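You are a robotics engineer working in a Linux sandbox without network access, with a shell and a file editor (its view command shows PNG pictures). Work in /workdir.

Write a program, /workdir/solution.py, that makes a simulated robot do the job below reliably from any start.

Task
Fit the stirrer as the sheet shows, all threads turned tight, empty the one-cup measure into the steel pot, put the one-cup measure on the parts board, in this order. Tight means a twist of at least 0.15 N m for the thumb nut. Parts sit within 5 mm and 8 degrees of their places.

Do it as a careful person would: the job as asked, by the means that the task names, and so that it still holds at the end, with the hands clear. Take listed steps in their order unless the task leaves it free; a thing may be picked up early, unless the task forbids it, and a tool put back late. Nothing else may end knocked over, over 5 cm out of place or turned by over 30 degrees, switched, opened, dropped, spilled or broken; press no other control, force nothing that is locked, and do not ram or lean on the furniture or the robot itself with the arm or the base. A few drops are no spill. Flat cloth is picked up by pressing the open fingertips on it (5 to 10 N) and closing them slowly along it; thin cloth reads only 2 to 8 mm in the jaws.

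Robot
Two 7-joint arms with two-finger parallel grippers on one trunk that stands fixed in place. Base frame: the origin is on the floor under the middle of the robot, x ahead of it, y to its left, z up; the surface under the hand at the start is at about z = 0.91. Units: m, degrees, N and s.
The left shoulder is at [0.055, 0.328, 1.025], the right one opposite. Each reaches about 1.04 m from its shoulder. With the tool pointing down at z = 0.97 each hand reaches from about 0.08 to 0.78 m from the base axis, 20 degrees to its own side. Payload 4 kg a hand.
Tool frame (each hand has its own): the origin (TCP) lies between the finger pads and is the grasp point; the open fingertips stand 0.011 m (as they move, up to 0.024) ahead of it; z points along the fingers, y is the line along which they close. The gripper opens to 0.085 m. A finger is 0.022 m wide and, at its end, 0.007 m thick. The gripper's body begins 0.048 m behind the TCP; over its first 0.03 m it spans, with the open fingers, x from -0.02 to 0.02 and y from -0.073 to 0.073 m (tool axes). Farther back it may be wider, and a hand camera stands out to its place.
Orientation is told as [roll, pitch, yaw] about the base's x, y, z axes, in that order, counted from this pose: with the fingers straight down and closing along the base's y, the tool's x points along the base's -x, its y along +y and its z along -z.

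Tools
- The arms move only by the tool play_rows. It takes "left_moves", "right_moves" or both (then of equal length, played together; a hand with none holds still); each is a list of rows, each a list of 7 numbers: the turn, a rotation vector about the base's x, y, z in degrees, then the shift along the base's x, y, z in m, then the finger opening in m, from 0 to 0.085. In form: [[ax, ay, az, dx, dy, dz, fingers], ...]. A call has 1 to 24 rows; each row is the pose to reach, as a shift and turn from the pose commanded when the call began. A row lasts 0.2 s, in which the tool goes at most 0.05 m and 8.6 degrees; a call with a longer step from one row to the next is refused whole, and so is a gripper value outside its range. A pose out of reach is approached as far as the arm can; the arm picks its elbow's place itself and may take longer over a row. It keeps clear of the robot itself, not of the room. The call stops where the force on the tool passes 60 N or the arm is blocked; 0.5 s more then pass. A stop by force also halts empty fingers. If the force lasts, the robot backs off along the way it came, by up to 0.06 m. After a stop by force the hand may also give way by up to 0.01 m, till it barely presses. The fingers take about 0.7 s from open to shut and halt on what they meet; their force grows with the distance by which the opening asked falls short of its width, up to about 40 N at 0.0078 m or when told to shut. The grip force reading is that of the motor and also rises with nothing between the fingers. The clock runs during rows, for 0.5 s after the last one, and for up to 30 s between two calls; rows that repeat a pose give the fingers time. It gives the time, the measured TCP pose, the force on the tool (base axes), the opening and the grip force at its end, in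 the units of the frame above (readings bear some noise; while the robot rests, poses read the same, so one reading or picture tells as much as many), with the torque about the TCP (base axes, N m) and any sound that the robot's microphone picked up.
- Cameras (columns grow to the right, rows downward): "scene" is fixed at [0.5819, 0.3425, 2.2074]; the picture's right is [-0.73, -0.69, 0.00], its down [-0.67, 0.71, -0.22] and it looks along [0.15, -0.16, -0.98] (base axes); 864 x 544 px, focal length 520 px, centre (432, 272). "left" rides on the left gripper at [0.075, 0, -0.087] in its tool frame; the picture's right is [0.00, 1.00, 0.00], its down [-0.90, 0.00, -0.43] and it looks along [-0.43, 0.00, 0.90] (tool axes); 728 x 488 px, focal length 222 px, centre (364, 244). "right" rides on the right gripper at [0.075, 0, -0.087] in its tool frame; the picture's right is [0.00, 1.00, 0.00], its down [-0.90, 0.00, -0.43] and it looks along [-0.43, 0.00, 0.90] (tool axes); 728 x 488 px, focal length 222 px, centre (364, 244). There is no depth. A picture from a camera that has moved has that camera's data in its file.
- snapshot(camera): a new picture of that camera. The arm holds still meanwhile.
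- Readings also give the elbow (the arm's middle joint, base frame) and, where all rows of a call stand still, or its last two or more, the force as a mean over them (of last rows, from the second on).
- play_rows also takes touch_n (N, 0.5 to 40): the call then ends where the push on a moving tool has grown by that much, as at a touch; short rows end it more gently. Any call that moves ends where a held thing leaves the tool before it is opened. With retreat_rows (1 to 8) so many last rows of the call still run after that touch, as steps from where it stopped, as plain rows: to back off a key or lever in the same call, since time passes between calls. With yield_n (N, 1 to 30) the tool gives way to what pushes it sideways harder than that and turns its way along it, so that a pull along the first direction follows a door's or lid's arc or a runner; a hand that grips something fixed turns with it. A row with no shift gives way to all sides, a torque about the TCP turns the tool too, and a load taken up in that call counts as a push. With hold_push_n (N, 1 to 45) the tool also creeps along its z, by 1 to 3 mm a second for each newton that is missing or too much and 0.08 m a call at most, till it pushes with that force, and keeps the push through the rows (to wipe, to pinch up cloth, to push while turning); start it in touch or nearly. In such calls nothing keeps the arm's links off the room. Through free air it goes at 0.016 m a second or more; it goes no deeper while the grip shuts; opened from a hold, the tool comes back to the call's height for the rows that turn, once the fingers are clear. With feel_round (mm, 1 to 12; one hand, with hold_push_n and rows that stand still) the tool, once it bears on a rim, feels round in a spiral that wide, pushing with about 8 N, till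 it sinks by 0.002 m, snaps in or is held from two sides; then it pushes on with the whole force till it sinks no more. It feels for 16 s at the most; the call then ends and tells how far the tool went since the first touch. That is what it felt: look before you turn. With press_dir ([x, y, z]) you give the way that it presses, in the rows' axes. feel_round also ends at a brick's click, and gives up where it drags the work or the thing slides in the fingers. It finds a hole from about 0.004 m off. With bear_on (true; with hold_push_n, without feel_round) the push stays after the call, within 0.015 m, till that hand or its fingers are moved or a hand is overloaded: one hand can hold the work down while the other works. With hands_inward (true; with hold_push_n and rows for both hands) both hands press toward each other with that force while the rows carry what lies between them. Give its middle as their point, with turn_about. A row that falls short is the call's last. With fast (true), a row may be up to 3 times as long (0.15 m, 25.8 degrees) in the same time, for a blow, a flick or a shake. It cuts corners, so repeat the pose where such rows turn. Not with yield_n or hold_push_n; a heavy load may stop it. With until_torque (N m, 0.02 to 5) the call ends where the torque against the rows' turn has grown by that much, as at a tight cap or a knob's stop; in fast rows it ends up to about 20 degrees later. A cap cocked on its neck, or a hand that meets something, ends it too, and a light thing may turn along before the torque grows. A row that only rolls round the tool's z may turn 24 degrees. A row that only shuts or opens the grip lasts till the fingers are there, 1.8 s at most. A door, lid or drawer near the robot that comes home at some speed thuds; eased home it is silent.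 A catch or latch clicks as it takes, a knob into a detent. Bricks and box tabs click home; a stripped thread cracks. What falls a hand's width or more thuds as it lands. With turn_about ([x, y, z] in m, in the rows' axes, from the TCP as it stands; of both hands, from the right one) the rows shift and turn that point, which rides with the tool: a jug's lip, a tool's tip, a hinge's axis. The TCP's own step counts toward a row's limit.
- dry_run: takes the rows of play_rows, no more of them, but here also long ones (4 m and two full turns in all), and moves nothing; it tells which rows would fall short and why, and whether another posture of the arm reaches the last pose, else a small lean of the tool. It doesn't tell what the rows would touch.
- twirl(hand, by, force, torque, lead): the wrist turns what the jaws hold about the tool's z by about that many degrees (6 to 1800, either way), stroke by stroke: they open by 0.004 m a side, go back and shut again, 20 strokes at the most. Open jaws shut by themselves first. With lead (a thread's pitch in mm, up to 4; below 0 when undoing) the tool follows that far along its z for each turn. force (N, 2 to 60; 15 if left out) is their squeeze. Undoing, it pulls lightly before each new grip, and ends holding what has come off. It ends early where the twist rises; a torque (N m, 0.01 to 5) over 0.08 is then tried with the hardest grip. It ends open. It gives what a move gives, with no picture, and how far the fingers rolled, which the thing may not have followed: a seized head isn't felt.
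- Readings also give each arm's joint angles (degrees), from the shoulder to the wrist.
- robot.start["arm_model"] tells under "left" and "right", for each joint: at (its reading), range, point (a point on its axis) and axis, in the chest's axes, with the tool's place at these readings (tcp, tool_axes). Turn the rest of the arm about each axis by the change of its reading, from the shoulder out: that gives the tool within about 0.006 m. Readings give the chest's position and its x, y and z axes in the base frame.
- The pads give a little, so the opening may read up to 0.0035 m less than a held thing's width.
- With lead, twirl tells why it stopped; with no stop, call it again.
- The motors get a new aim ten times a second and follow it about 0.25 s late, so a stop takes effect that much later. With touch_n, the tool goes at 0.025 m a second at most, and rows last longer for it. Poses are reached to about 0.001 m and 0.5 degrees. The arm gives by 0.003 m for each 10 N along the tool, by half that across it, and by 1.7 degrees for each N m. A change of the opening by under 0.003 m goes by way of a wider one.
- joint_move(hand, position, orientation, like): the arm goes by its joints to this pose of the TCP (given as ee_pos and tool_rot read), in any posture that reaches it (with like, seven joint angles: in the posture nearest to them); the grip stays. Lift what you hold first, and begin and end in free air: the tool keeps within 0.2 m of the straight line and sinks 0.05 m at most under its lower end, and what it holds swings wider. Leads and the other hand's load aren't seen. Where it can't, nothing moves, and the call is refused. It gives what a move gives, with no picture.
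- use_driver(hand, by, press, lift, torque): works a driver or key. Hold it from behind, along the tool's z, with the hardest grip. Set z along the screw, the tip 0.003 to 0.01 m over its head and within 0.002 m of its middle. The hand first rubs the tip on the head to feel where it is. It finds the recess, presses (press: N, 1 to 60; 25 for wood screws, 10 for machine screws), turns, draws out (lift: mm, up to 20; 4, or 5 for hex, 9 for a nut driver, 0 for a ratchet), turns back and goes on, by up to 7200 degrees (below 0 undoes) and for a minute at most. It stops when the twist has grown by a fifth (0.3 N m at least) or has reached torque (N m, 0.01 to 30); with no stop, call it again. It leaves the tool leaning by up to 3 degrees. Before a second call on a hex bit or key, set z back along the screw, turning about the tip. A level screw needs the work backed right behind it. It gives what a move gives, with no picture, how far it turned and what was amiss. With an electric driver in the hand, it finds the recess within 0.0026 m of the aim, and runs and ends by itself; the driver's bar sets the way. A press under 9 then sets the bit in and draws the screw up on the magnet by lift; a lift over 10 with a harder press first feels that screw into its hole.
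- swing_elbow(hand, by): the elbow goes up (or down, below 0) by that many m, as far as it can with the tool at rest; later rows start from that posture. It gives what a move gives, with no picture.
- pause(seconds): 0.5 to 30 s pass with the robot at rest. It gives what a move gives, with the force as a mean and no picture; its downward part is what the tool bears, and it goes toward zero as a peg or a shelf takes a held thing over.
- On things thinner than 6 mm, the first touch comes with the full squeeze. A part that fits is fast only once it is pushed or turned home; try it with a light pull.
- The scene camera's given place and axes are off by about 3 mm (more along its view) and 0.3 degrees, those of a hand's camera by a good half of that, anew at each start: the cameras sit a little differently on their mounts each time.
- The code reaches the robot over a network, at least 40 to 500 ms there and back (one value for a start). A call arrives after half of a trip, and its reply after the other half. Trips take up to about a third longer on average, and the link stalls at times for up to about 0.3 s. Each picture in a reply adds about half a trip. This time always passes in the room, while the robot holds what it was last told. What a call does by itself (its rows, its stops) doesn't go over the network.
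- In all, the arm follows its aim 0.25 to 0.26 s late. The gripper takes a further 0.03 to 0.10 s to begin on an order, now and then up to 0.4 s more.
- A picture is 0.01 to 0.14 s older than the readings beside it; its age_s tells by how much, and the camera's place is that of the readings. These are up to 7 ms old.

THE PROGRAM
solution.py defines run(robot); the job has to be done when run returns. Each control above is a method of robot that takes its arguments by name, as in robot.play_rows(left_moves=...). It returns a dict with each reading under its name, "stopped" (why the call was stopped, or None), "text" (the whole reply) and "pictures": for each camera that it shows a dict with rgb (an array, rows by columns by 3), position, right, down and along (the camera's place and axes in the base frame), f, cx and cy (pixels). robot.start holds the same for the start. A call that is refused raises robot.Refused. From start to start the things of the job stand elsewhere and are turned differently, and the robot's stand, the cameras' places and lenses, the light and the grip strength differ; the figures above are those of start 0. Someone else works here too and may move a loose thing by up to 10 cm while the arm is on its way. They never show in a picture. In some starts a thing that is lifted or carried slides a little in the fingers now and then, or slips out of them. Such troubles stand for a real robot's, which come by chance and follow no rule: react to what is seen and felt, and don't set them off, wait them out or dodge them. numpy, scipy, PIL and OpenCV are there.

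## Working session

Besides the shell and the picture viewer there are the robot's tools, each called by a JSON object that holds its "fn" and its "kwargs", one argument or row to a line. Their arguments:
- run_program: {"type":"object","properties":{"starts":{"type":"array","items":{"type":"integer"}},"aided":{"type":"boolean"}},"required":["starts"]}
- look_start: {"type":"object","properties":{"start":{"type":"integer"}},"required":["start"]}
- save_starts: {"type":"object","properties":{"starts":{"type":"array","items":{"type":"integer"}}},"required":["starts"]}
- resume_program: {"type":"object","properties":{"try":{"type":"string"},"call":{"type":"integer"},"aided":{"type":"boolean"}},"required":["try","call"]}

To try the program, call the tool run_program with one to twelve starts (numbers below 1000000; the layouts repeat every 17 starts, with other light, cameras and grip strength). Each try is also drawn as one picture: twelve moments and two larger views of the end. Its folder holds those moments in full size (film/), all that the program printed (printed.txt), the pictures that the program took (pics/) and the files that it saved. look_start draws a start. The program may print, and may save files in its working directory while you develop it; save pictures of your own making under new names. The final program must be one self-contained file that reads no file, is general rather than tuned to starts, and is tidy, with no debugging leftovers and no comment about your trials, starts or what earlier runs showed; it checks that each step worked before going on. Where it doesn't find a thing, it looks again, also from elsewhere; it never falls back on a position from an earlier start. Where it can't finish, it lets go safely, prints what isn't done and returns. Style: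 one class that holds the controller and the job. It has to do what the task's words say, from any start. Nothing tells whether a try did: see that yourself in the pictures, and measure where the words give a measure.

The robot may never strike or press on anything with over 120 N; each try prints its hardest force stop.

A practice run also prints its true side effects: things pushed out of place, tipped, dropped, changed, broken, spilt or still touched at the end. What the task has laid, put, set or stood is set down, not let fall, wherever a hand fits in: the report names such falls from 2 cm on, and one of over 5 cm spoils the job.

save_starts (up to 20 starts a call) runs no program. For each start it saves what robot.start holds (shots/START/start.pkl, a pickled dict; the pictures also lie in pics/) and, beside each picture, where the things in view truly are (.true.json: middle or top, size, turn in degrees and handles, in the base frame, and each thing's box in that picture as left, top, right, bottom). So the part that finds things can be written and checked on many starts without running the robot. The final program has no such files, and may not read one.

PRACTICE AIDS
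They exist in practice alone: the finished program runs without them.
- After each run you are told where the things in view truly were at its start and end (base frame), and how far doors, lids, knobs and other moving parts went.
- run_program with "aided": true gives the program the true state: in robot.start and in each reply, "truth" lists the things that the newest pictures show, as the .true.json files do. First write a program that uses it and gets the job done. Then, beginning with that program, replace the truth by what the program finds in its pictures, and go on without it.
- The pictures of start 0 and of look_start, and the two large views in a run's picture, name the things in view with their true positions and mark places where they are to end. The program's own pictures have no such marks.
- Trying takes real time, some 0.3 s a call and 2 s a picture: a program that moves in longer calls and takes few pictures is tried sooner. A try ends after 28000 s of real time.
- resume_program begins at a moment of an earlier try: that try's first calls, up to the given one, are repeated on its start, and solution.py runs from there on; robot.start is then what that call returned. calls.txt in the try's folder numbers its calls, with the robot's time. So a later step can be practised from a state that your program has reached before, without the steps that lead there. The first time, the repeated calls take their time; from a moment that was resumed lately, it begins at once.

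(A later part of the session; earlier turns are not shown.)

```bash
cd /workdir/dev; sed -n 420,800p job.py
```

```text
        half = np.concatenate([line(e[:3] - MOUNT_AT, e[3:] - MOUNT_AT, BRIGHT) for e in GRIPPER_EDGES])
        outline = np.r_[half, half * [1, -1, 1, -1, 1, -1, 1, 1]]
        (here, tool), fits = self.pose(hand), []
        for aside in (0.0, -0.08, 0.08):
            if aside:
                self.move((here + vec(0, aside, 0), tool), hand=hand)
            view = self.look(hand)
            view.update(at=np.zeros(3), axes=MOUNT_AXES, free=np.ones_like(view["free"]))
            fits += [self.fit(view, outline, guess, np.eye(3), 0.002, 0.15, (12, 8, 4, 2, 1.5), 25.0)
                     for guess in 0.003 * np.r_[np.zeros((1, 3)), np.eye(3), -np.eye(3)]]
            place, axes, share = max(fits, key=lambda fitted: fitted[2])
            self.note("mount", -axes.T @ place * 1e3, axes, 0, share)
            if share > 0.7:
                break
        if share < 0.45:
            raise RuntimeError(f"the {hand} gripper is not to be made out in its camera")
        self.mount[hand] = (MOUNT_AT - axes.T @ place, axes.T @ MOUNT_AXES)

    def is_red(self, view, points):
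        rgb, free = self.sample(view, points)
        return (rgb[..., 0] > 1.9 * rgb[..., 1:].max(2) + 10) & (free > 0)

    def red_knob(self, view, around, reach, above):
        """Where the crank's red knob stands, if within reach of a place and that far above it."""
        points = self.grid(around + above * UP, int(reach / 0.001) + 40, 0.001)
        red = self.is_red(view, points).astype(np.float32)
        score = cv2.GaussianBlur(red, None, 7) - cv2.GaussianBlur(red, None, 20)
        score[(np.linalg.norm((points - around)[..., :2], axis=2) > reach) | (points[..., 0] < self.front)] = 0
        return at_height(points[np.unravel_index(score.argmax(), score.shape)], around[2]) if score.max() > 0.15 else None

    def lying_knob(self, view, around):
        """The middle of the red knob that lies on its side near a place, and which way its thick end points."""
        points = self.grid(around, 60, 0.0005)
        patch = points[self.is_red(view, points)]
        spread = patch - patch.mean(0)
        axis = np.linalg.svd(spread, full_matrices=False)[2][0]
        return patch.mean(0), bearing(-axis * ((spread @ axis) ** 3).sum())

    def find(self, name, view, around, reach, rise=0.004, least=0.45, near=None):
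        """A thing's place and angle, if it is seen within reach of a place.

        It is taken to stand at that height, unless it is one that can be lodged higher or lower and clearly is."""
        if name.endswith("crank"):
            around, reach = self.red_knob(view, around, reach + 0.005, 0.031 * (name == "crank")), 0.008
            if around is None:
                return None
        outline, period, _ = SHAPES[name]
        if outline is None:
            return self.lying_knob(view, around)
        found = []
        for match, place, angle in self.search(view, name, around, reach, near):
            place, axes, share = self.fit(view, outline, place, yaw(angle), vec(0.003, 0.003, rise), vec(0, 0, 3 * bool(period)))
            if name not in ("bridge", "nut", "fallen nut") or self.is_black(view, placed(outline * 0.6, place, axes)[:, :3]):
                found.append((match, share, place, axes))
        match, share, place, axes = max(found, key=lambda f: f[0] + f[1], default=(0, 0, around, np.eye(3)))
        if name not in ("bridge", "thermometer") or abs(place[2] - around[2]) < 0.0045:
            place = view["at"] + (place - view["at"]) * (around[2] - view["at"][2]) / (place[2] - view["at"][2])
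        self.note(name, place, axes, match, share)
        return (place, bearing(axes[:, 0])) if min(match, share) > least else None

    def is_black(self, view, points):
        rgb, free = self.sample(view, points[None])
        red, _, blue = np.median(rgb[free > 0], 0) if free.any() else (255, 255, 255)
        return red < 1.5 * blue + 10 and red < 0.65 * np.percentile(view["rgb"][..., 0], 90)

    def note(self, *what):
        pass

    def standing(self, name, place):
        """The origin of a thing that stands at this place, be that in the pot, on the board or on the counter."""
        if name in SEATS and length((place - self.pot)[:2]) < 0.1:
            return at_height(place, SEATS[name])
        raised = name in GRIPS and all(abs((place - self.board[0]) @ yaw(self.board[1]))[:2] < (0.2, 0.105))
        return at_height(place, (BOARD_TOP if raised else COUNTER) + SHAPES[name][2])

    def spot(self, name, around, reach, least=0.55):
        """Looks for a thing on the counter from high up, and from elsewhere if need be."""
        around = self.standing(name, around)
        for aside in (0.0, 0.1, -0.1):
            place = vec(np.clip(around[0] - 0.1, 0.36, 0.55), around[1] + aside, COUNTER + 0.31)
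            if not self.held:
                self.opening["left"] = OPEN
            self.travel(*self.within(LONGEST + 0.01, place, lean(self.outward(place) / 3, 30)))
            seen = self.find(name, self.look(), around, reach, least=least)
            if seen:
                return seen
        return None

    def look_down(self, place):
        above = at_height(place, COUNTER + 0.17)
        self.opening["left"] = OPEN
        self.travel(above, lean(self.outward(above), self.tilt_for(above, self.outward(above))), COUNTER + 0.22)
        return self.look()

    def seek(self, name, around, reach):
        seen = self.spot(name, around, reach)
        if not seen:
            raise RuntimeError(f"the {name} is not to be seen")
        return seen

    # ---------------------------------------------------------------- gripping

    @staticmethod
    def grip_pose(name, place, angle, tool):
        aim, ahead = GRIPS[name][:2]
        return place + yaw(angle) @ aim - ahead * tool[:, 2], tool

    def close_on(self, name):
        if abs(self.fingers(0.0) - GRIPS[name][3]) > 0.003:
            raise RuntimeError(f"the fingers did not close properly on the {name}")

    def grasp(self, name, seen, azimuth_for, tilt):
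        """Closes the fingers on a thing; azimuth_for gives the hand's for the thing's angle.

        It is looked for again at each stage, save the fallen nut, whose outline only holds from straight above."""
        def approach(place, angle):
            """The way down to the grip, from a height at which the gripper is clear of the thermometer in its stand."""
            tool = lean(azimuth_for(angle), self.tilt_for(place + GRIPS[name][0] + 0.05 * UP, azimuth_for(angle), tilt))
            grip, _ = self.grip_pose(name, place, angle, tool)
            drop = max(0.06, 0.0 if name == "cup" else COUNTER + 0.16 - grip[2])
            return [self.within(LONGEST + 0.01, grip + z * UP, tool) for z in np.linspace(drop, 0, int(drop / 0.005) + 2)]

        blind = name == "fallen nut"
        for _ in range(5):
            above, tool = approach(*seen)[0]
            self.travel(above, tool, above[2] if length(self.pose()[0] - above) < 0.15 else max(above[2], COUNTER + 0.22))
            last, seen = seen, seen if blind else self.find(name, self.look(), self.standing(name, seen[0]), 0.12)
            if not seen:
                raise RuntimeError(f"the {name} is not where it was")
            if length((seen[0] - last[0])[:2]) > 0.015:
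                continue
            way = approach(*seen)[2:]
            self.opening["left"] = GRIPS[name][2]
            self.move(way[0])
            if self.follow(way[1:], touch_n=5.0):
                raise RuntimeError(f"something is in the way to the {name}")
            still, tool = seen if blind else self.find(name, self.look(), seen[0], 0.008, least=0.3, near=seen[1]), way[0][1]
            if still and length(self.grip_pose(name, *still, tool)[0] - self.pose()[0]) < 0.007:
                self.move(self.grip_pose(name, *still, tool))
                self.close_on(name)
                here, tool = self.pose()
                if length((here - self.pot)[:2]) > 0.1:
                    self.taken_at = here, tool
                self.held = name, tool.T @ (still[0] - here), tool.T @ yaw(still[1])
                return still
        raise RuntimeError(f"the {name} does not stay in its place")

    def pick(self, name, azimuth_for, tilt, lift=0.03):
        if not self.held:
            ready = {"crank": self.ready_crank, "nut": self.ready_nut}.get(name)
            self.grasp(name, ready() if ready else self.seek(name, self.board[0], 0.3), azimuth_for, tilt)
            self.rise(lift)
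            if ready and not self.retries:
                self.carry_low()

    def carry_low(self):
        """Takes a small part low across the board to the pot's side: it is not raised near the counter's edge."""
        here, tool = self.pose()
        beside = at_height(self.pot + 0.22 * heading(self.handle - 55), here[2] + 0.02)
        self.move((beside, yaw(self.handle + 75 - azimuth_of(tool)) @ tool), step=0.025)

    def retake(self):
        """Before a step is begun again: has the part gripped afresh, from the board or from where it fell in the pot."""
        lost, self.lost = self.lost, None
        if self.held and self.held[0] not in ("thermometer", "cup"):
            self.put_back()
        if not lost or length((lost[1] - self.pot)[:2]) > 0.1:
            return
        name, _, tool, was = lost
        if name == "paddle":
            self.shaft = at_height(self.pot, SHAFT_TOP)
        elif name in ("bridge", "crank"):
            seen = self.find(name, self.look_into_pot(), self.standing(name, self.pot), 0.06, least=0.55)
            if seen:
                self.grasp(name, seen, lambda angle: azimuth_of(tool) + wrap(angle - was, SHAPES[name][1]), 40)
                self.rise(0.03)

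    def on_board(self, left):
        """A place on the board's middle line, that far to the left."""
        return self.board[0] + left * heading(wrap(self.board[1] - 90, 180) + 90)

    def clearing(self, name):
        """Where a thing stands on the board's cleared end, in easy reach of the left arm."""
        return self.standing(name, self.on_board(np.clip(length((self.board[0] - SHOULDER)[:2]) - 0.53, 0.06, 0.14)))

    def set_down(self, place, angle):
        self.travel(*self.holding_at(place + 0.022 * UP, angle), max(self.pose()[0][2] + 0.025, COUNTER + 0.08))
        self.lower(0.032)
        self.let_go()

    def ready_crank(self):
        """Finds the crank and, where the hand cannot take it as it lies, stands it anew on the board's cleared end."""
        seen = self.spot("crank", self.board[0], 0.3, 0.64)
        place, awkward = self.clearing("crank"), self.retries > 1
        if not seen:
            seen = self.seek("fallen crank", self.board[0], 0.3)
            self.tip_up("fallen crank", self.free_crank(seen) if awkward else seen)
            seen, awkward = self.seek("crank", place, 0.1), False
        while awkward or abs(wrap(-95 - seen[1])) > 33:
            twist = np.clip(wrap(-90 - seen[1]), -70, 70)
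            azimuth = self.outward(seen[0]) - twist / 2
            angle = self.grasp("crank", seen, lambda _: azimuth, 20)[1] + twist
            self.set_down(place, angle)
            seen, awkward = (place, angle), False
        return seen

    def free_crank(self, seen):
        """Takes the fallen crank by its knob's ends, for want of room beside it, and lays it on the board's cleared end."""
        place, out = self.clearing("wedged crank"), self.outward(seen[0])
        _, angle = self.grasp("wedged crank", seen, lambda angle: out + wrap(angle + 90 - out, 180), 0)
        self.set_down(place, angle)
        return place, angle

    def ready_nut(self):
        """Finds the nut and, if it has fallen on its side or its head, tips it over till it stands."""
        seen = self.spot("nut", self.board[0], 0.3) or self.seek("fallen nut", self.board[0], 0.3)
        for _ in range(5):
            view, place = self.look_down(seen[0]), self.standing("fallen nut", seen[0])
            lying = self.find("fallen nut", view, place, 0.12, least=0.8)
            seen = lying or self.find("nut", view, self.standing("nut", place), 0.12, least=0.6)
            if not seen:
                raise RuntimeError("the nut is not where it was")
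            if not lying and not self.shows_thread(view, seen[0]):
                return seen
            self.tip_up("fallen nut", lying or (self.standing("fallen nut", seen[0]), -80.0))
            seen = self.clearing("nut"), 0.0
        raise RuntimeError("the nut does not stay upright")

    def shows_thread(self, view, place):
        """Tells whether the nut's face has the dark middle of its bore."""
        middle, around = (self.sample(view, place + ring(radius)[None, :, :3])[0].mean() + 10 for radius in (0.001, 0.0045))
        return around > 1.05 * middle

    def tip_up(self, name, seen):
        """Lays a thing square to the arm, takes it again and tips it up by about a right angle."""
        place, out = self.clearing(name), self.outward(seen[0])
        seen = seen[0], out + wrap(seen[1] - out, SHAPES[name][1])
        self.grasp(name, seen, lambda angle: out + np.clip(wrap(angle - out, 180), -80, 80), 0)
        self.set_down(place, out - 80)
        self.grasp(name, (place, out - 80), lambda angle: angle, -14)
        self.travel(place + 0.05 * UP, lean(-80, 68), COUNTER + 0.08)
        self.lower(0.045)
        self.let_go()

    def measure_held(self, view, extra=None, spin=(3, 3, 3), sink=0.0003, sags=(0,)):
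        """Measures again how the thing sits in the fingers: it may have turned, sunk or swung by about these amounts."""
        name, offset, turned = self.held
        outline = SHAPES[name][0] if extra is None else np.r_[SHAPES[name][0], extra]
        fits = [self.fit(view, outline, view["tcp"] + tool @ offset, tool @ turned, vec(0.002, 0.002, sink), vec(*spin),
                         (8, 5, 3, 2, 1.5)) for tool in (view["tool"] @ turn([0, -sag, 0]) for sag in sags)]
        place, axes, share = max(fits, key=lambda fitted: fitted[2])
        self.note("held " + name, place, axes, 0, share)
        if share > 0.45:
            self.held = name, view["tool"].T @ (place - view["tcp"]), view["tool"].T @ axes

    def holding_at(self, place, angle):
        """The tool's pose that has the held thing upright at this place and angle."""
        _, offset, turned = self.held
        tool = yaw(angle) @ turned.T
        return place - tool @ offset, tool

    def angle_for(self, azimuth, goal=0.0, period=0):
        """The held thing's angle that brings the hand nearest to an azimuth: any, or a goal give or take whole periods."""
        angle = azimuth - azimuth_of(self.held[2].T)
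        return angle + wrap(goal - angle, period)

    def held_place(self):
        here, tool = self.pose()
        return here + tool @ self.held[1]

    def let_go(self, clear=0.05):
        self.fingers(GRIPS[self.held[0]][2])
        self.rise(clear)

    def feed(self, place, angle, point, clear, stuck, spacing):
        """Lowers the held thing from clear above a place, with a point of it as the guide.

        Where it catches more than stuck above the place, it is lifted and tried all round at that spacing."""
        point = self.held[1] + self.held[2] @ point
        for aside in [np.zeros(3)] + [k * spacing * heading(a) for k in (1, 2) for a in range(0, 360, 90 // k)]:
            self.settle(*self.holding_at(place + aside + clear * UP, angle), point)
            self.lower(clear + 0.004, 2.5)
            if self.held_place()[2] < place[2] + stuck:
                return
            self.rise(max(place[2] + clear - self.held_place()[2], 0.003))
        raise RuntimeError(f"the {self.held[0]} does not go into its place")

    def put_back(self):
        """Sets what is held down where it was taken from."""
        if not self.held:
            return
        place, tool = self.taken_at
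        self.travel(place + 0.08 * UP, tool, RIM + (0.2 if self.held[0] == "thermometer" else 0.15))
        self.lower(0.1, 3.0, 0.07)
        self.let_go()

    # ---------------------------------------------------------------- the pot

    def find_handle(self, view):
        score, _, angle = self.search(view, "pot handle", self.pot, 0.0)[0]
        self.note("handle", self.pot, yaw(angle), score, 0)
        if score > 0.4:
            axes = self.fit(view, SHAPES["pot handle"][0], self.pot, yaw(angle), vec(0, 0, 0.002), vec(0, 0, 2))[1]
            self.handle = bearing(axes[:, 0])
            self.note("handle", self.pot, axes, score, 0)
        return score > 0.4

    def check_pot(self, view):
        """Tells whether the pot is where it was and finds it if not. Its parts go along with more than a nudge."""
        place, _, share = self.fit(view, SHAPES["pot"][0], self.pot, np.eye(3), vec(0.003, 0.003, 0), 0.0)
        self.note("pot", place, _, 0, share)
        if share > 0.35 and length(place - self.pot) < 0.003:
            self.pot = place if share > 0.6 else self.pot
            return True
        seen = self.find("pot", view, self.pot, 0.12, 0.0, 0.35)
        if not seen:
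            raise RuntimeError("the pot is not where it was")
        shift, self.pot = seen[0] - self.pot, seen[0]
        self.find_handle(view)
        if self.shaft is not None and length(shift) > 0.01:
            self.shaft = self.shaft + shift
        return False

    def hover(self, pose_for, over, **measuring):
        """Brings the held thing to a pose over the pot and measures both it and the pot again."""
        for _ in range(3):
            self.travel(*pose_for(), over)
            view = self.look()
            self.measure_held(view, **measuring)
            if self.check_pot(view):
                return
        raise RuntimeError("the pot does not stay in its place")

    def above_pot(self, z, azimuth=None):
        azimuth = self.outward(self.pot) if azimuth is None else azimuth
        place = at_height(self.pot, z)
        return place, lean(azimuth, self.tilt_for(place, azimuth))

    def look_into_pot(self):
        self.opening["left"] = OPEN
        self.travel(*self.above_pot(RIM + 0.11), RIM + 0.1)
        view = self.look()
        self.check_pot(view)
        return view

    def spot_shaft(self, name, z):
        """Looks straight down on the paddle's shaft or its stud, with the TCP at this height. Gives the view that shows it."""
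        tool, (reach, least) = self.above_pot(z)[1], (0.006, 0.45) if name == "shaft" else (0.003, 0.7)
        self.opening["left"] = OPEN
        for _ in range(2):
            place = at_height(self.shaft - tool @ MOUNT_AT, z)
            self.travel(place, tool, z if length(self.pose()[0] - place) < 0.15 else RIM + 0.11)
            view = self.look()
            seen = self.find(name, view, at_height(self.shaft, COUNTER + SHAPES[name][2]), reach, 0.0, least)
            if seen:
                self.shaft = at_height(seen[0], SHAFT_TOP)
                return view
            self.look_into_pot()
            z += 0.015
        return None

    def find_shaft(self):
        view = self.spot_shaft("shaft", SHAFT_TOP + 0.04)
        if not view:
            raise RuntimeError("the paddle's shaft is not to be seen")
        return view

    def hex_angle(self, view):
        """Which way a flat of the shaft's hexagon faces: the bright shoulder shows beside the flats."""
        rings = np.stack([ring(radius, 0.004, n=72)[:, :3] for radius in np.linspace(0.0036, 0.0045, 5)])
        light = np.log(self.sample(view, self.shaft + rings)[0].mean(2) + 5)
        return np.degrees(np.angle((light * np.exp(6j * np.arctan2(rings[..., 1], rings[..., 0]))).sum())) / 6

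    # ---------------------------------------------------------------- the steps

    def prepare(self):
        rows = [[0, 0, 0, 0, 0, z, OPEN] for z in (0.02, 0.05, 0.07)]
        self.call("play_rows", left_moves=rows, right_moves=rows)
        self.change_posture("right", *RIGHT_PARK, RIGHT_POSTURE)
        self.change_posture("left", *LEFT_HOME, LEFT_POSTURE)
        self.pot = at_height(self.seek("pot", vec(0.7, 0.2, 0), 0.3)[0], RIM)
```

```bash
cd /workdir/dev; sed -n 800,1184p job.py
```

```text
        self.pot = at_height(self.seek("pot", vec(0.7, 0.2, 0), 0.3)[0], RIM)
        self.move(self.above_pot(COUNTER + 0.29))
        for hand in ("left", "right"):
            self.calibrate(hand)
        view = self.look()
        self.check_pot(view)
        if not self.find_handle(view):
            raise RuntimeError("the pot's handle is not to be seen")
        self.board = self.seek("board", vec(0.48, -0.1, 0), 0.25)
        self.front = self.board[0][0] - 0.13

    def fit_paddle(self):
        if self.shaft is None:
            self.bring_paddle()
        self.find_shaft()

    def bring_paddle(self):
        azimuth = self.outward(self.pot)
        tilt = self.tilt_for(at_height(self.pot, RIM + 0.15), azimuth)
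        self.pick("paddle", lambda angle: np.clip(azimuth - wrap(self.handle - angle, 90), -70, 10), tilt)

        def over_pot():
            return self.holding_at(at_height(self.pot, RIM + 0.045), self.angle_for(azimuth, self.handle, 90))

        self.hover(over_pot, RIM + 0.15, extra=placed(SHAPES["shaft"][0], (SHAFT_TOP - POT_FLOOR) * UP, np.eye(3)))
        self.move(over_pot())
        self.lower(RIM + 0.055 - POT_FLOOR, 3.5, RIM + 0.03 - POT_FLOOR)
        if not -0.008 < self.held_place()[2] - POT_FLOOR < 0.045:
            raise RuntimeError("the paddle did not reach the pot's floor")
        self.let_go(0.07)
        self.shaft = at_height(self.pot, SHAFT_TOP)

    def fit_bridge(self):
        if self.retries and not self.held:
            self.find_shaft()
        azimuth = wrap(self.handle + 90, 180)
        self.pick("bridge", lambda angle: wrap(angle + 50, 180) - 50, self.tilt_for(at_height(self.pot, RIM + 0.1), azimuth))

        def above(z):
            return self.holding_at(at_height(self.shaft, z), self.angle_for(azimuth, self.handle + 90, 180))

        self.hover(lambda: above(RIM + 0.085), RIM + 0.1, extra=ring(0.0076, n=16), spin=(1, 1, 2))
        self.settle(*above(STUD_TOP + 0.015), self.held[1])
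        self.lower(0.05)
        if BRIDGE_TOP + 0.003 < self.held_place()[2] < STUD_TOP + 0.003:
            self.press(6)
        if BRIDGE_TOP + 0.009 < self.held_place()[2] < STUD_TOP + 0.003:
            self.follow([self.pose()] * 8, feel_round=3, hold_push_n=10, press_dir=DOWNWARD)
        if abs(self.held_place()[2] - BRIDGE_TOP) > 0.009:
            raise RuntimeError("the bridge did not go down over the shaft")
        self.let_go()

    def fit_crank(self):
        if not self.held:
            self.hex = self.handle + wrap(self.hex_angle(self.find_shaft()) - self.handle, 60)
            self.note("hex", self.shaft, yaw(self.hex), 0, 0)

        def knob(z):
            return at_height(self.shaft + CRANK_ARM * heading(self.hex), z)

        self.pick("crank", lambda angle: angle + 90, self.tilt_for(knob(RIM + 0.11), self.hex + 90))
        self.hover(lambda: self.holding_at(knob(RIM + 0.07), self.hex), RIM + 0.11, spin=(2, 2, 2))
        self.feed(knob(CRANK_TOP), self.hex, vec(-CRANK_ARM, 0, 0), 0.022, 0.0035, 0.0008)
        self.let_go(0.035)

    def nut_pose(self, azimuth, top=NUT_TOP):
        return self.grip_pose("nut", at_height(self.shaft, top + 0.0015), 0.0, lean(azimuth, self.stroke_range()[0]))

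    def stroke_range(self):
        """The tool's tilt and the azimuths between which the hand turns the nut."""
        middle = self.outward(self.shaft)
        return self.tilt_for(at_height(self.shaft, NUT_TOP + 0.02), middle + 36), middle + 36, middle - 36

    def turned(self, by, rate):
        """Poses that turn the tool about the shaft."""
        here, tool = self.pose()
        return [(self.shaft + yaw(a) @ (here - self.shaft), yaw(a) @ tool)
                for a in np.linspace(0, by, int(np.ceil(abs(by) / rate)) + 1)[1:]]

    def start_nut(self):
        """Sets the nut on the stud and gives it a first turn, unless an earlier attempt has left it covering the stud."""
        if not self.held and not self.spot_shaft("stud", STUD_TOP + 0.055):
            if self.retries:
                return
            raise RuntimeError("the paddle's stud is not to be seen")
        tilt, first, last = self.stroke_range()
        self.pick("nut", lambda _: -70 + 20 * self.retries, tilt)
        aside, gripped = 0.05 * heading(self.handle + 180), self.held[1]
        self.hover(lambda: self.holding_at(at_height(self.shaft + aside, STUD_TOP + 0.06), self.angle_for(first)),
                   RIM + 0.11, spin=(0, 0, 0))
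        if self.retries < 2 and length((self.held[1] - gripped)[::2]) > 0.0012:
            raise RuntimeError("the nut has slid in the fingers")
        self.move(self.holding_at(at_height(self.shaft, STUD_TOP + 0.05), self.angle_for(first)))
        self.feed(at_height(self.shaft, NUT_TOP + 0.006), self.angle_for(first), np.zeros(3), 0.009, 0.002, 0.0012)
        self.follow([self.pose()] * 3 + self.turned(last - first, 8.0), hold_push_n=8, press_dir=DOWNWARD)
        self.release_nut()
        self.rise(0.04)
        if self.find("stud", self.look_into_pot(), at_height(self.shaft, STUD_TOP), 0.006, 0.0, 0.7):
            raise RuntimeError("the nut is not on its stud")

    def grip_nut(self, azimuth, top):
        """Comes to the nut, from above if not beside it already. Tells how hard the jaws can push it down without sliding."""
        place, tool = self.nut_pose(azimuth, top)
        self.opening["left"] = 0.036
        self.move(*[(place + 0.03 * UP, tool)] * (length(self.pose()[0] - place) > 0.025), (place, tool))
        self.close_on("nut")
        return float(np.clip(0.45 * self.now["left_finger_force"], 10.5, 15))

    def release_nut(self):
        if self.now["left_ft_force"][2] > 4:
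            self.press(1)
        self.fingers(0.036)

    def run_nut_down(self):
        """Turns the nut stroke by stroke, pressing the paddle on to the pot's floor so that it does not turn along."""
        self.align_stirrer(20)
        _, first, last = self.stroke_range()
        self.grip_nut(first, NUT_TOP + 0.001)
        for _ in range(45):
            poses = [self.pose()] * 2 + self.turned(last - first, 8.2)
            poses += [(*poses[-1], 0.036)] + [self.nut_pose(a) for a in np.linspace(last, first, 11)[1:]]
            if self.follow(poses, until_torque=0.13, hold_push_n=11, press_dir=DOWNWARD):
                return self.release_nut()
            self.close_on("nut")
        raise RuntimeError("the nut does not come to its seat")

    def centre_crank(self):
        """The nut has dragged the crank to the end of its play: eases the nut and nudges the knob back with an open finger."""
        _, first, last = self.stroke_range()
        push = self.grip_nut(last, NUT_TOP + 0.003)
        self.follow([self.pose()] * 5 + self.turned(first - last, 5.0), hold_push_n=push, press_dir=DOWNWARD)
        self.release_nut()
        self.rise(0.05)
        angle = self.find_stirrer()
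        goal = angle + CRANK_PLAY
        for _ in range(3):
            knob, miss = at_height(self.shaft + CRANK_ARM * heading(angle), CRANK_TOP), wrap(goal - angle)
            place, tool = self.grip_pose("crank", knob, angle, lean(angle + 25, self.tilt_for(knob + 0.08 * UP, angle + 25)))
            self.opening["left"] = 0.036
            self.move((place + 0.03 * UP, tool), (place, tool))
            nudge = self.turned(miss + 8.5 * np.sign(miss), 1.5)
            self.follow(nudge + nudge[-1:] + nudge[::-2][:3])
            self.rise(0.04)
            angle = self.find_stirrer()
            if abs(wrap(goal - angle)) < 3.5:
                break

    def tighten_nut(self):
        """Twists the nut about as hard as the paddle, pressed on to the pot's floor, can hold against."""
        for more in (0.08, 0.05, 0.02, 0.0):
            self.run_nut_down()
            push = self.grip_nut(self.stroke_range()[1], NUT_TOP + 0.003)
            twist = max(0.02 * push + more, 0.22)
            poses = [self.pose()] * 6 + self.turned(-45, 2.5)
            tight = self.follow(poses, until_torque=twist, hold_push_n=push, press_dir=DOWNWARD)
            self.note("twist %s" % tight, vec(push, twist, 0), np.eye(3), 0, 0)
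            self.release_nut()
            self.rise(0.05)
            if tight:
                return
        raise RuntimeError("the nut does not get tight")

    def find_stirrer(self):
        """Looks down on the stirrer, notes where its shaft is and tells which way the crank points."""
        view = self.look_into_pot()
        knob = self.red_knob(view, at_height(self.shaft, CRANK_TOP), 0.06, 0.031)
        if knob is None:
            raise RuntimeError("the crank is not to be seen")
        angle = bearing(knob - self.shaft)
        knob = at_height(self.shaft + CRANK_ARM * heading(angle), CRANK_TOP)
        knob, axes, _ = self.fit(view, SHAPES["crank"][0], knob, yaw(angle), vec(0.003, 0.003, 0), vec(0, 0, 3))
        self.note("crank", knob, axes, 0, _)
        self.shaft = at_height(knob - CRANK_ARM * axes[:, 0], SHAFT_TOP)
        self.note("shaft", self.shaft, axes, 0, _)
        return bearing(axes[:, 0])

    def align_stirrer(self, within=2.5):
        """Turns and slides the whole stirrer by its nut till it stands as the sheet shows."""
        for slack in (1.0, 1.0, 1.25, 1.5):
            twist, shift = wrap(self.handle - self.find_stirrer()), at_height(self.pot - self.shaft, 0)
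            if abs(twist) < slack * within and length(shift) < 0.0008 * slack * within:
                return
            twist = np.clip(twist, -60, 60)
            self.grip_nut(self.outward(self.shaft) - twist / 2, NUT_TOP + 0.002)
            poses = self.turned(twist, 3.0) + self.turned(twist, 3.0)[-1:] * 3
            self.follow([(p + shift * (k + 1) / len(poses), a) for k, (p, a) in enumerate(poses)])
            self.shaft = self.shaft + shift
            self.release_nut()
            self.rise(0.04)
        raise RuntimeError("the stirrer does not stay in the middle of the pot")

    def thermometer_is_in(self):
        """Finds the bridge's small hole and tells whether the thermometer's dial stands over it."""
        guess = at_height(self.shaft + HOLE_SPACING * heading(wrap(self.handle + 90, 180)), BRIDGE_TOP)
        place = at_height(guess, RIM + 0.095)
        azimuth = self.outward(place)
        self.opening["left"] = OPEN
        self.travel(place, lean(azimuth, self.tilt_for(place, azimuth)), RIM + 0.1)
        view = self.look()
        seen = self.find("bridge", view, at_height(self.shaft, BRIDGE_TOP), 0.012, 0.0, 0.3)
        if not seen:
            raise RuntimeError("the bridge is not to be seen")
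        guess = seen[0] + HOLE_SPACING * heading(wrap(seen[1], 180))
        self.hole = self.fit(view, ring(0.0027, n=16), guess, np.eye(3), vec(0.0005, 0.0005, 0), 0.0, (2, 1.5))[0]
        self.note("hole", self.hole, np.eye(3), length(self.hole - guess) * 1e3, 0)
        dial = self.find("thermometer", view, at_height(guess, DIAL_TOP), 0.006, 0.002, 0.6)
        return bool(dial) and length((dial[0] - guess)[:2]) < 0.006 and dial[0][2] < DIAL_TOP + 0.006

    def measure_stem(self):
        """Shows the thermometer to the right camera from two sides and finds where its tip is."""
        station, tilt = vec(0.55, -0.05, COUNTER + 0.29), np.degrees(np.arccos(-self.held[2][2, 2]))
        self.travel(station, lean(0, tilt), RIM + 0.21 if self.retries else station[2])
        self.measure_held(self.look(), spin=(0, 0, 0), sink=0.003)
        self.move((station + vec(-0.02, -0.15, -0.05), lean(50, 58)), hand="right")
        directions, offsets = [], []
        for azimuth in (0, -70):
            self.move((station, lean(azimuth, tilt)))
            view, (here, tool) = self.look("right"), self.pose()
            top, down = here + tool @ self.held[1], -tool @ self.held[2][:, 2]
            side = np.cross(top - view["at"], down)
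            side /= length(side)
            depth, across = np.arange(0.03, STEM - 0.004, 0.001), np.arange(-0.035, 0.035, 0.0002)
            rgb, _ = self.sample(view, top + depth[:, None, None] * down + across[:, None] * side)
            left, right = (rgb - np.roll(rgb, k, 1) for k in (14, -14))
            ridge = np.minimum(np.sqrt(np.maximum((left * right).mean(2), 0)) - 0.25 * abs(left - right).mean(2), 30)
            rows, share = np.arange(len(depth)), depth / STEM
            score, tip = max((ridge[rows, np.searchsorted(across, a + (b - a) * share - 0.0001)].mean(), b)
                             for a in np.arange(-0.001, 0.0011, 0.0005) for b in np.arange(-0.03, 0.03, 0.0001))
            self.note("stem", top + STEM * down + tip * side, tool, score, tip * 1e3)
            if score < 6:
                self.move(RIGHT_PARK, hand="right")
                raise RuntimeError("the thermometer's stem is not to be made out")
            directions.append(self.held[2].T @ tool.T @ side)
            offsets.append(tip)
        self.move(RIGHT_PARK, hand="right")
        x, y = np.linalg.solve(np.array(directions)[:, :2], offsets)
        self.held = *self.held[:2], self.held[2] @ turn(np.degrees([y / STEM, -x / STEM, 0]))

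    def fit_thermometer(self):
        if not self.held and self.thermometer_is_in():
            return
        azimuth = self.outward(self.hole) - 5
        tilt = self.tilt_for(at_height(self.hole, BRIDGE_TOP + STEM + 0.03), azimuth, 46)
        self.pick("thermometer", lambda _: -55 + 15 * self.retries, tilt, 0.08)
        self.measure_stem()
        angle = self.angle_for(azimuth)
        beside = at_height(self.hole + 0.2 * heading(self.handle + 225), BRIDGE_TOP + STEM + 0.06)
        self.travel(*self.holding_at(beside, angle), beside[2])
        self.move(self.holding_at(self.hole + (STEM + 0.02) * UP, angle))
        self.feed(self.hole + (STEM - 0.008) * UP, angle, -STEM * UP, 0.013, 0.002, 0.0015)
        drop = self.held_place()[2] - DIAL_TOP
        self.lower(drop + 0.01, 3.0, drop - 0.008)
        if self.held_place()[2] > DIAL_TOP + 0.015:
            raise RuntimeError("the thermometer did not go all the way in")
        self.let_go(0.06)
        if not self.thermometer_is_in():
            raise RuntimeError("the thermometer is not to be seen in its place")
        if self.retries:
            self.align_stirrer()

    def take_cup(self):
        """Grips the cup's handle from its end, having turned the cup on the spot if the arm cannot come from there."""
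        if self.held:
            return
        seen = self.seek("cup", self.cup, 0.25)
        for _ in range(3):
            place, angle = seen
            fitting = [a for a in range(-90, 61, 5)
                       if self.stretch(*self.grip_pose("cup", place, a + 180, lean(a, 55))) > SHORTEST]
            twist = min((wrap(a + 180 - angle) for a in fitting), key=abs)
            if abs(twist) < 8:
                self.grasp("cup", seen, lambda angle: angle + 180, 55)
                return self.rise(0.02)
            azimuth = wrap(angle + twist / 2, 180) - twist / 2
            place, angle = self.grasp("cup", seen, lambda angle: azimuth + wrap(angle - azimuth, 180), 0)
            steps = np.linspace(0, twist, int(abs(twist) / 5) + 2)[1:]
            self.follow([self.holding_at(place, angle + a) for a in steps])
            self.let_go(0.07)
            seen = place, angle + twist
        raise RuntimeError("the cup's handle cannot be reached")

    def pouring(self, roll):
        """The tool's pose that has the cup's lip just over the open half of the pot."""
        _, offset, turned = self.held
        side = 90 + wrap(self.handle + 90, 180)
        level = np.clip(np.degrees(np.arccos(-turned[2, 2])), 50, 80)
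        tool = lean(side - 81, np.interp(roll, [0, 90, 160], [level, max(level, 72), 85])) @ yaw(roll)
        axis = tool @ turned[:, 2]
        low = -UP - 0.15 * max(1 - roll / 60, 0) * heading(side)
        low -= axis * (axis @ low)
        lip = at_height(self.pot + 0.072 * heading(side), RIM + np.interp(roll, [0, 50, 75], [0.08, 0.044, 0.024]))
        return lip - CUP_RADIUS * low / length(low) - tool @ offset, tool

    def graininess(self, view):
        """How much fine contrast the inside of the held cup shows."""
        _, offset, turned = self.held
        inside = view["tcp"] + (offset + self.grid(vec(-0.006, 0, -0.018), 16, 0.001) @ turned.T) @ view["tool"].T
        light = np.log(self.sample(view, inside)[0].mean(2) + 10)
        return float(np.median(abs(light - cv2.GaussianBlur(light, None, 2.5))))

    def empty_cup(self):
        self.take_cup()
        self.hover(lambda: (self.pouring(0)[0] + 0.04 * UP, self.pouring(0)[1]), RIM + 0.12, **CUP_PLAY)
        self.move(self.pouring(0))
        self.follow([self.pouring(roll) for roll in np.r_[np.arange(5, 60, 5), np.arange(60, 146, 2), [145] * 4]])
        self.follow([self.pouring(roll) for roll in np.linspace(145, 0, 23)[1:]])
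        self.rise(0.02)
        view = self.look()
        self.measure_held(view, **CUP_PLAY)
        self.note("grain", np.zeros(3), np.eye(3), 100 * self.graininess(view), 0)
        if self.graininess(view) > 0.05:
            raise RuntimeError("the cup is not empty yet")

    def put_cup(self):
        """Brings the cup down beside the pot, levels it on the counter and carries it low to the board."""
        self.take_cup()
        (here, tool), angle = self.pose(), bearing(self.on_board(0.05) - self.board[0]) + 15
        beside, level = self.pot + 0.23 * heading(175), lean(angle + 180, 55)
        self.move((at_height(here, max(here[2], RIM + 0.09)), tool), (at_height(beside, RIM + 0.095), lean(20, 45)),
                  (at_height(beside, COUNTER + 0.16), lean(-20, 25)), (at_height(beside, COUNTER + 0.115), level))
        self.lower(0.08, 4.0, 0.05)
        self.rise(0.022)
        here, _ = self.pose()
        self.find_board()
        place = self.cup = self.standing("cup", self.on_board(0.05))
        self.move((at_height(self.grip_pose("cup", place, angle, level)[0], here[2]), level))
        if not self.lower(0.035):
            raise RuntimeError("the cup does not stand on the board")
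        self.let_go()
        self.opening["left"] = OPEN
        self.move((self.pose()[0] + 0.1 * UP, lean(angle + 180, 35)))
        seen = self.find("cup", self.look(), place, 0.15) or self.seek("cup", place, 0.15)
        self.find_board()
        if any(abs((seen[0] - self.board[0]) @ yaw(self.board[1]))[:2] > (0.12, 0.055)):
            raise RuntimeError("the cup is not well on the board")

    def find_board(self):
        """Finds the board again, with the scene camera if that shows it."""
        self.board = self.find("board", self.look("scene"), self.board[0], 0.15) or self.seek("board", self.board[0], 0.15)

    # ---------------------------------------------------------------- the job

    def attempt(self, step):
        """Does a step, backing off and beginning it again where it goes wrong. Tells whether it got done."""
        for self.retries in range(4):
            try:
                if self.retries:
                    self.retake()
                step()
                return True
            except (RuntimeError, self.robot.Refused) as trouble:
                print(f"Trouble: {trouble}.")
                self.back_off()
        return False

    def back_off(self):
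        """Gets the hand clear and, if the arm has wound itself up, brings it back to its first posture."""
        with suppress(RuntimeError, self.robot.Refused):
            if not self.held:
                self.fingers(min(max(self.now["left_gripper_width"] + 0.015, 0.036), OPEN))
            self.rise(0.04)
        if not self.held and max(abs(vec(*self.now["left_joint angles"]) - LEFT_POSTURE)[:6]) > 110:
            with suppress(RuntimeError, self.robot.Refused):
                self.rise(max(LEFT_HOME[0][2] - self.pose()[0][2], 0.01))
            if self.pose()[0][2] > RIM + 0.12:
                with suppress(self.robot.Refused):
                    self.change_posture("left", *LEFT_HOME, LEFT_POSTURE)

    def run(self):
        steps = [(self.prepare, "find the pot and the parts board"), (self.fit_paddle, "stand the paddle in the pot"),
                 (self.fit_bridge, "lay the bridge over the shaft"), (self.fit_crank, "put the crank on"),
                 (self.start_nut, "start the thumb nut"), (self.run_nut_down, "run the nut down"),
                 (self.centre_crank, "set the crank square on the shaft"),
                 (self.tighten_nut, "tighten the nut"), (self.align_stirrer, "centre the stirrer"),
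                 (self.fit_thermometer, "put the thermometer in"), (self.empty_cup, "empty the measure into the pot"),
                 (self.put_cup, "put the measure on the parts board")]
        while steps and self.attempt(steps[0][0]):
            steps.pop(0)
        if self.held:
            self.attempt(self.put_back)
        print("Not done: " + "; ".join(words for _, words in steps) + "." if steps else "Done.")


def run(robot):
    StirrerJob(robot).run()
```

```bash
cd /workdir/runs; for r in 063_start225 063_start273 063_start264 063_start249 063_start274 059_start266 059_start267 059_start268; do echo "--- $r"; [ -f $r/log.txt ] && sed -n '/held nut/,$p' $r/log.txt | grep -v PIC | head -9 | cut -c1-175; done; ls 059_start266 | head -20
```

```text
--- 063_start225
   > held nut [0.643  0.2478 1.1425] y94.5 tl0.4 sc0.00 sh0.75 TRUE [0.644 0.248] y8 tl0 z1.126-1.142
   > pot [0.6698 0.2003 1.046 ] y0.0 tl0.0 sc0.00 sh0.79 TRUE [0.6696 0.2009] y-64 tl0 z0.928-1.072
 #90 move<start_nut  t189 [0.6631 0.1995 1.1421] az24.5 tl40.4 F [-0.2, 0.6, 0.5] T -0.02 w 0.0252 g 26.0
 #91 move<settle<feed<start_nut  t190 [0.6615 0.2001 1.1152] az24.5 tl40.4 F [0.5, 0.4, -0.2] T -0.03 w 0.0252 g 25.7
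 #92 settle<feed<start_nut  t192 [0.6628 0.2002 1.1144] az24.6 tl40.3 F [-0.2, -0.6, -0.8] T -0.03 w 0.0252 g 26.1
 #93 down<lower<feed<start_nut  t195 [0.6634 0.2    1.1052] az24.5 tl40.4 F [-0.1, 0.4, 0.0] T 0.03 w 0.0252 g 25.8 stopped in row 13 TOUCH
 #94 start_nut  t198 [0.6648 0.2064 1.1048] az-46.9 tl40.8 F [0.3, 1.3, 8.8] T 0.02 w 0.0252 g 25.9
 #95 press<release_nut<start_nut  t200 [0.6644 0.2061 1.1049] az-47.6 tl40.7 F [0.0, -0.1, 0.6] T 0.02 w 0.0252 g 25.9
 #96 fingers<release_nut<start_nut  t201 [0.6638 0.2062 1.1044] az-47.6 tl40.5 F [-0.2, 0.6, -0.5] T 0.01 w 0.0359 g 0.1
--- 063_start273
   > held nut [0.7464 0.2965 1.1414] y99.8 tl0.0 sc0.00 sh0.96 TRUE [0.747 0.296] y11 tl4 z1.124-1.143
   > pot [0.7695 0.2505 1.046 ] y0.0 tl0.0 sc0.00 sh0.75 TRUE [0.7696 0.2509] y-64 tl0 z0.928-1.072
 #93 move<start_nut  t196 [0.7624 0.2469 1.1442] az29.7 tl39.8 F [0.3, -0.1, -0.4] T -0.02 w 0.0251 g 38.1
 #94 move<settle<feed<start_nut  t197 [0.7622 0.2483 1.1155] az29.9 tl39.6 F [-0.5, 0.6, -0.4] T 0.01 w 0.0251 g 38.8
 #95 settle<feed<start_nut  t198 [0.7627 0.2472 1.1156] az29.9 tl39.6 F [0.1, -0.1, 0.4] T 0.03 w 0.0251 g 38.5
 #96 down<lower<feed<start_nut  t201 [0.7622 0.248  1.1062] az29.9 tl39.8 F [0.0, 0.3, 0.5] T 0.0 w 0.0251 g 38.1 stopped in row 13 TOUCH
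 #97 start_nut  t204 [0.7638 0.256  1.1056] az-41.9 tl40.1 F [0.2, 0.8, 8.8] T 0.03 w 0.0251 g 38.8
 #98 press<release_nut<start_nut  t207 [0.7641 0.256  1.1057] az-42.0 tl39.8 F [0.6, 0.5, 0.4] T -0.03 w 0.0251 g 39.4
 #99 fingers<release_nut<start_nut  t208 [0.7641 0.256  1.1058] az-42.0 tl39.8 F [0.0, -0.1, -0.3] T -0.03 w 0.0362 g 0.1
--- 063_start264
   > held nut [0.6934 0.2963 1.142 ] y99.2 tl0.3 sc0.00 sh1.00 TRUE [0.694 0.297] y12 tl3 z1.125-1.143
   > pot [0.7196 0.2502 1.046 ] y0.0 tl0.0 sc0.00 sh0.76 TRUE [0.7196 0.2509] y-64 tl0 z0.928-1.072
 #97 move<start_nut  t199 [0.7107 0.2486 1.1428] az29.5 tl40.2 F [-0.4, -0.2, -1.1] T 0.0 w 0.0252 g 43.3
 #98 move<settle<feed<start_nut  t200 [0.7112 0.2495 1.1151] az29.6 tl40.1 F [0.0, -0.3, -0.8] T 0.0 w 0.0252 g 43.2
 #99 settle<feed<start_nut  t201 [0.7119 0.2487 1.1157] az29.5 tl40.1 F [0.4, 0.2, -0.3] T -0.01 w 0.0252 g 42.8
 #100 settle<feed<start_nut  t203 [0.7119 0.2484 1.1157] az29.5 tl40.2 F [0.6, -0.1, 0.0] T -0.01 w 0.0252 g 43.0
 #101 settle<feed<start_nut  t204 [0.7115 0.2488 1.1159] az29.5 tl40.1 F [0.2, 0.2, -0.1] T -0.01 w 0.0252 g 42.1
 #102 down<lower<feed<start_nut  t208 [0.7116 0.2487 1.1065] az29.6 tl40.3 F [0.3, -0.3, 1.1] T 0.02 w 0.0252 g 42.9 stopped in row 13 TOUCH
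 #103 start_nut  t211 [0.7126 0.256  1.1059] az-42.2 tl40.6 F [1.1, -0.7, 7.8] T 0.02 w 0.0252 g 42.6
--- 063_start249
   > held nut [0.7496 0.3455 1.1404] y103.8 tl0.1 sc0.00 sh0.92 TRUE [0.75  0.345] y15 tl0 z1.124-1.140
   > pot [0.7701 0.3003 1.046 ] y0.0 tl0.0 sc0.00 sh0.63 TRUE [0.7696 0.3009] y-64 tl0 z0.928-1.072
 #175 move<start_nut  t353 [0.7668 0.2971 1.1434] az33.8 tl40.3 F [-0.1, -0.4, 0.6] T 0.0 w 0.0253 g 26.9
 #176 move<settle<feed<start_nut  t354 [0.7659 0.2991 1.1153] az33.9 tl40.3 F [0.1, 0.2, -0.7] T -0.03 w 0.0253 g 26.6
 #177 settle<feed<start_nut  t356 [0.7668 0.2973 1.1156] az33.9 tl40.3 F [0.4, -0.5, -0.3] T 0.02 w 0.0253 g 26.4
 #178 down<lower<feed<start_nut  t358 [0.7671 0.2976 1.1099] az33.9 tl40.3 F [0.6, -0.2, -1.4] T -0.02 w 0.0253 g 26.7 stopped in row 8 TOUCH
 #179 move<rise<feed<start_nut  t359 [0.7671 0.2977 1.115 ] az34.0 tl40.3 F [0.5, 0.2, 0.0] T -0.01 w 0.0253 g 26.6
 #180 move<settle<feed<start_nut  t360 [0.7676 0.2978 1.1153] az33.9 tl40.3 F [0.4, 0.2, -0.3] T 0.03 w 0.0253 g 26.5
 #181 down<lower<feed<start_nut  t363 [0.7669 0.2972 1.1068] az33.9 tl40.5 F [0.2, 0.4, 0.5] T -0.02 w 0.0253 g 26.7 stopped in row 13 TOUCH
--- 063_start274
   > held nut [0.7981 0.1979 1.1397] y93.1 tl0.1 sc0.00 sh0.88 TRUE [0.799 0.198] y4 tl1 z1.122-1.138
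   > pot [0.8197 0.1499 1.046 ] y0.0 tl0.0 sc0.00 sh0.77 TRUE [0.8196 0.1509] y-64 tl0 z0.928-1.072
 #143 move<start_nut  t281 [0.8139 0.1519 1.1432] az23.3 tl42.3 F [0.4, 0.6, 0.5] T 0.0 w 0.0253 g 25.4
 #144 move<settle<feed<start_nut  t282 [0.814  0.1528 1.1149] az23.1 tl42.0 F [-0.1, -0.1, 0.8] T 0.02 w 0.0253 g 26.2
 #145 settle<feed<start_nut  t284 [0.8133 0.1518 1.1178] az23.1 tl42.0 F [0.3, -0.2, -0.2] T -0.01 w 0.0253 g 25.3
 #146 settle<feed<start_nut  t285 [0.8147 0.1525 1.1176] az23.1 tl42.0 F [0.1, -0.3, -0.2] T -0.03 w 0.0253 g 25.7
 #147 settle<feed<start_nut  t287 [0.8146 0.1525 1.1153] az23.1 tl42.0 F [-0.6, -0.9, 0.5] T -0.01 w 0.0253 g 26.1
 #148 down<lower<feed<start_nut  t290 [0.8141 0.1516 1.108 ] az23.0 tl42.1 F [0.8, -0.6, 1.3] T -0.05 w 0.0253 g 25.5 stopped in row 11 TOUCH
 #149 start_nut  t293 [0.8156 0.1582 1.1072] az-48.8 tl42.6 F [-0.4, -0.2, 8.6] T -0.01 w 0.0253 g 24.9
--- 059_start266
--- 059_start267
--- 059_start268
calls.txt
film
film.png
pics
printed.txt
solution.py
```

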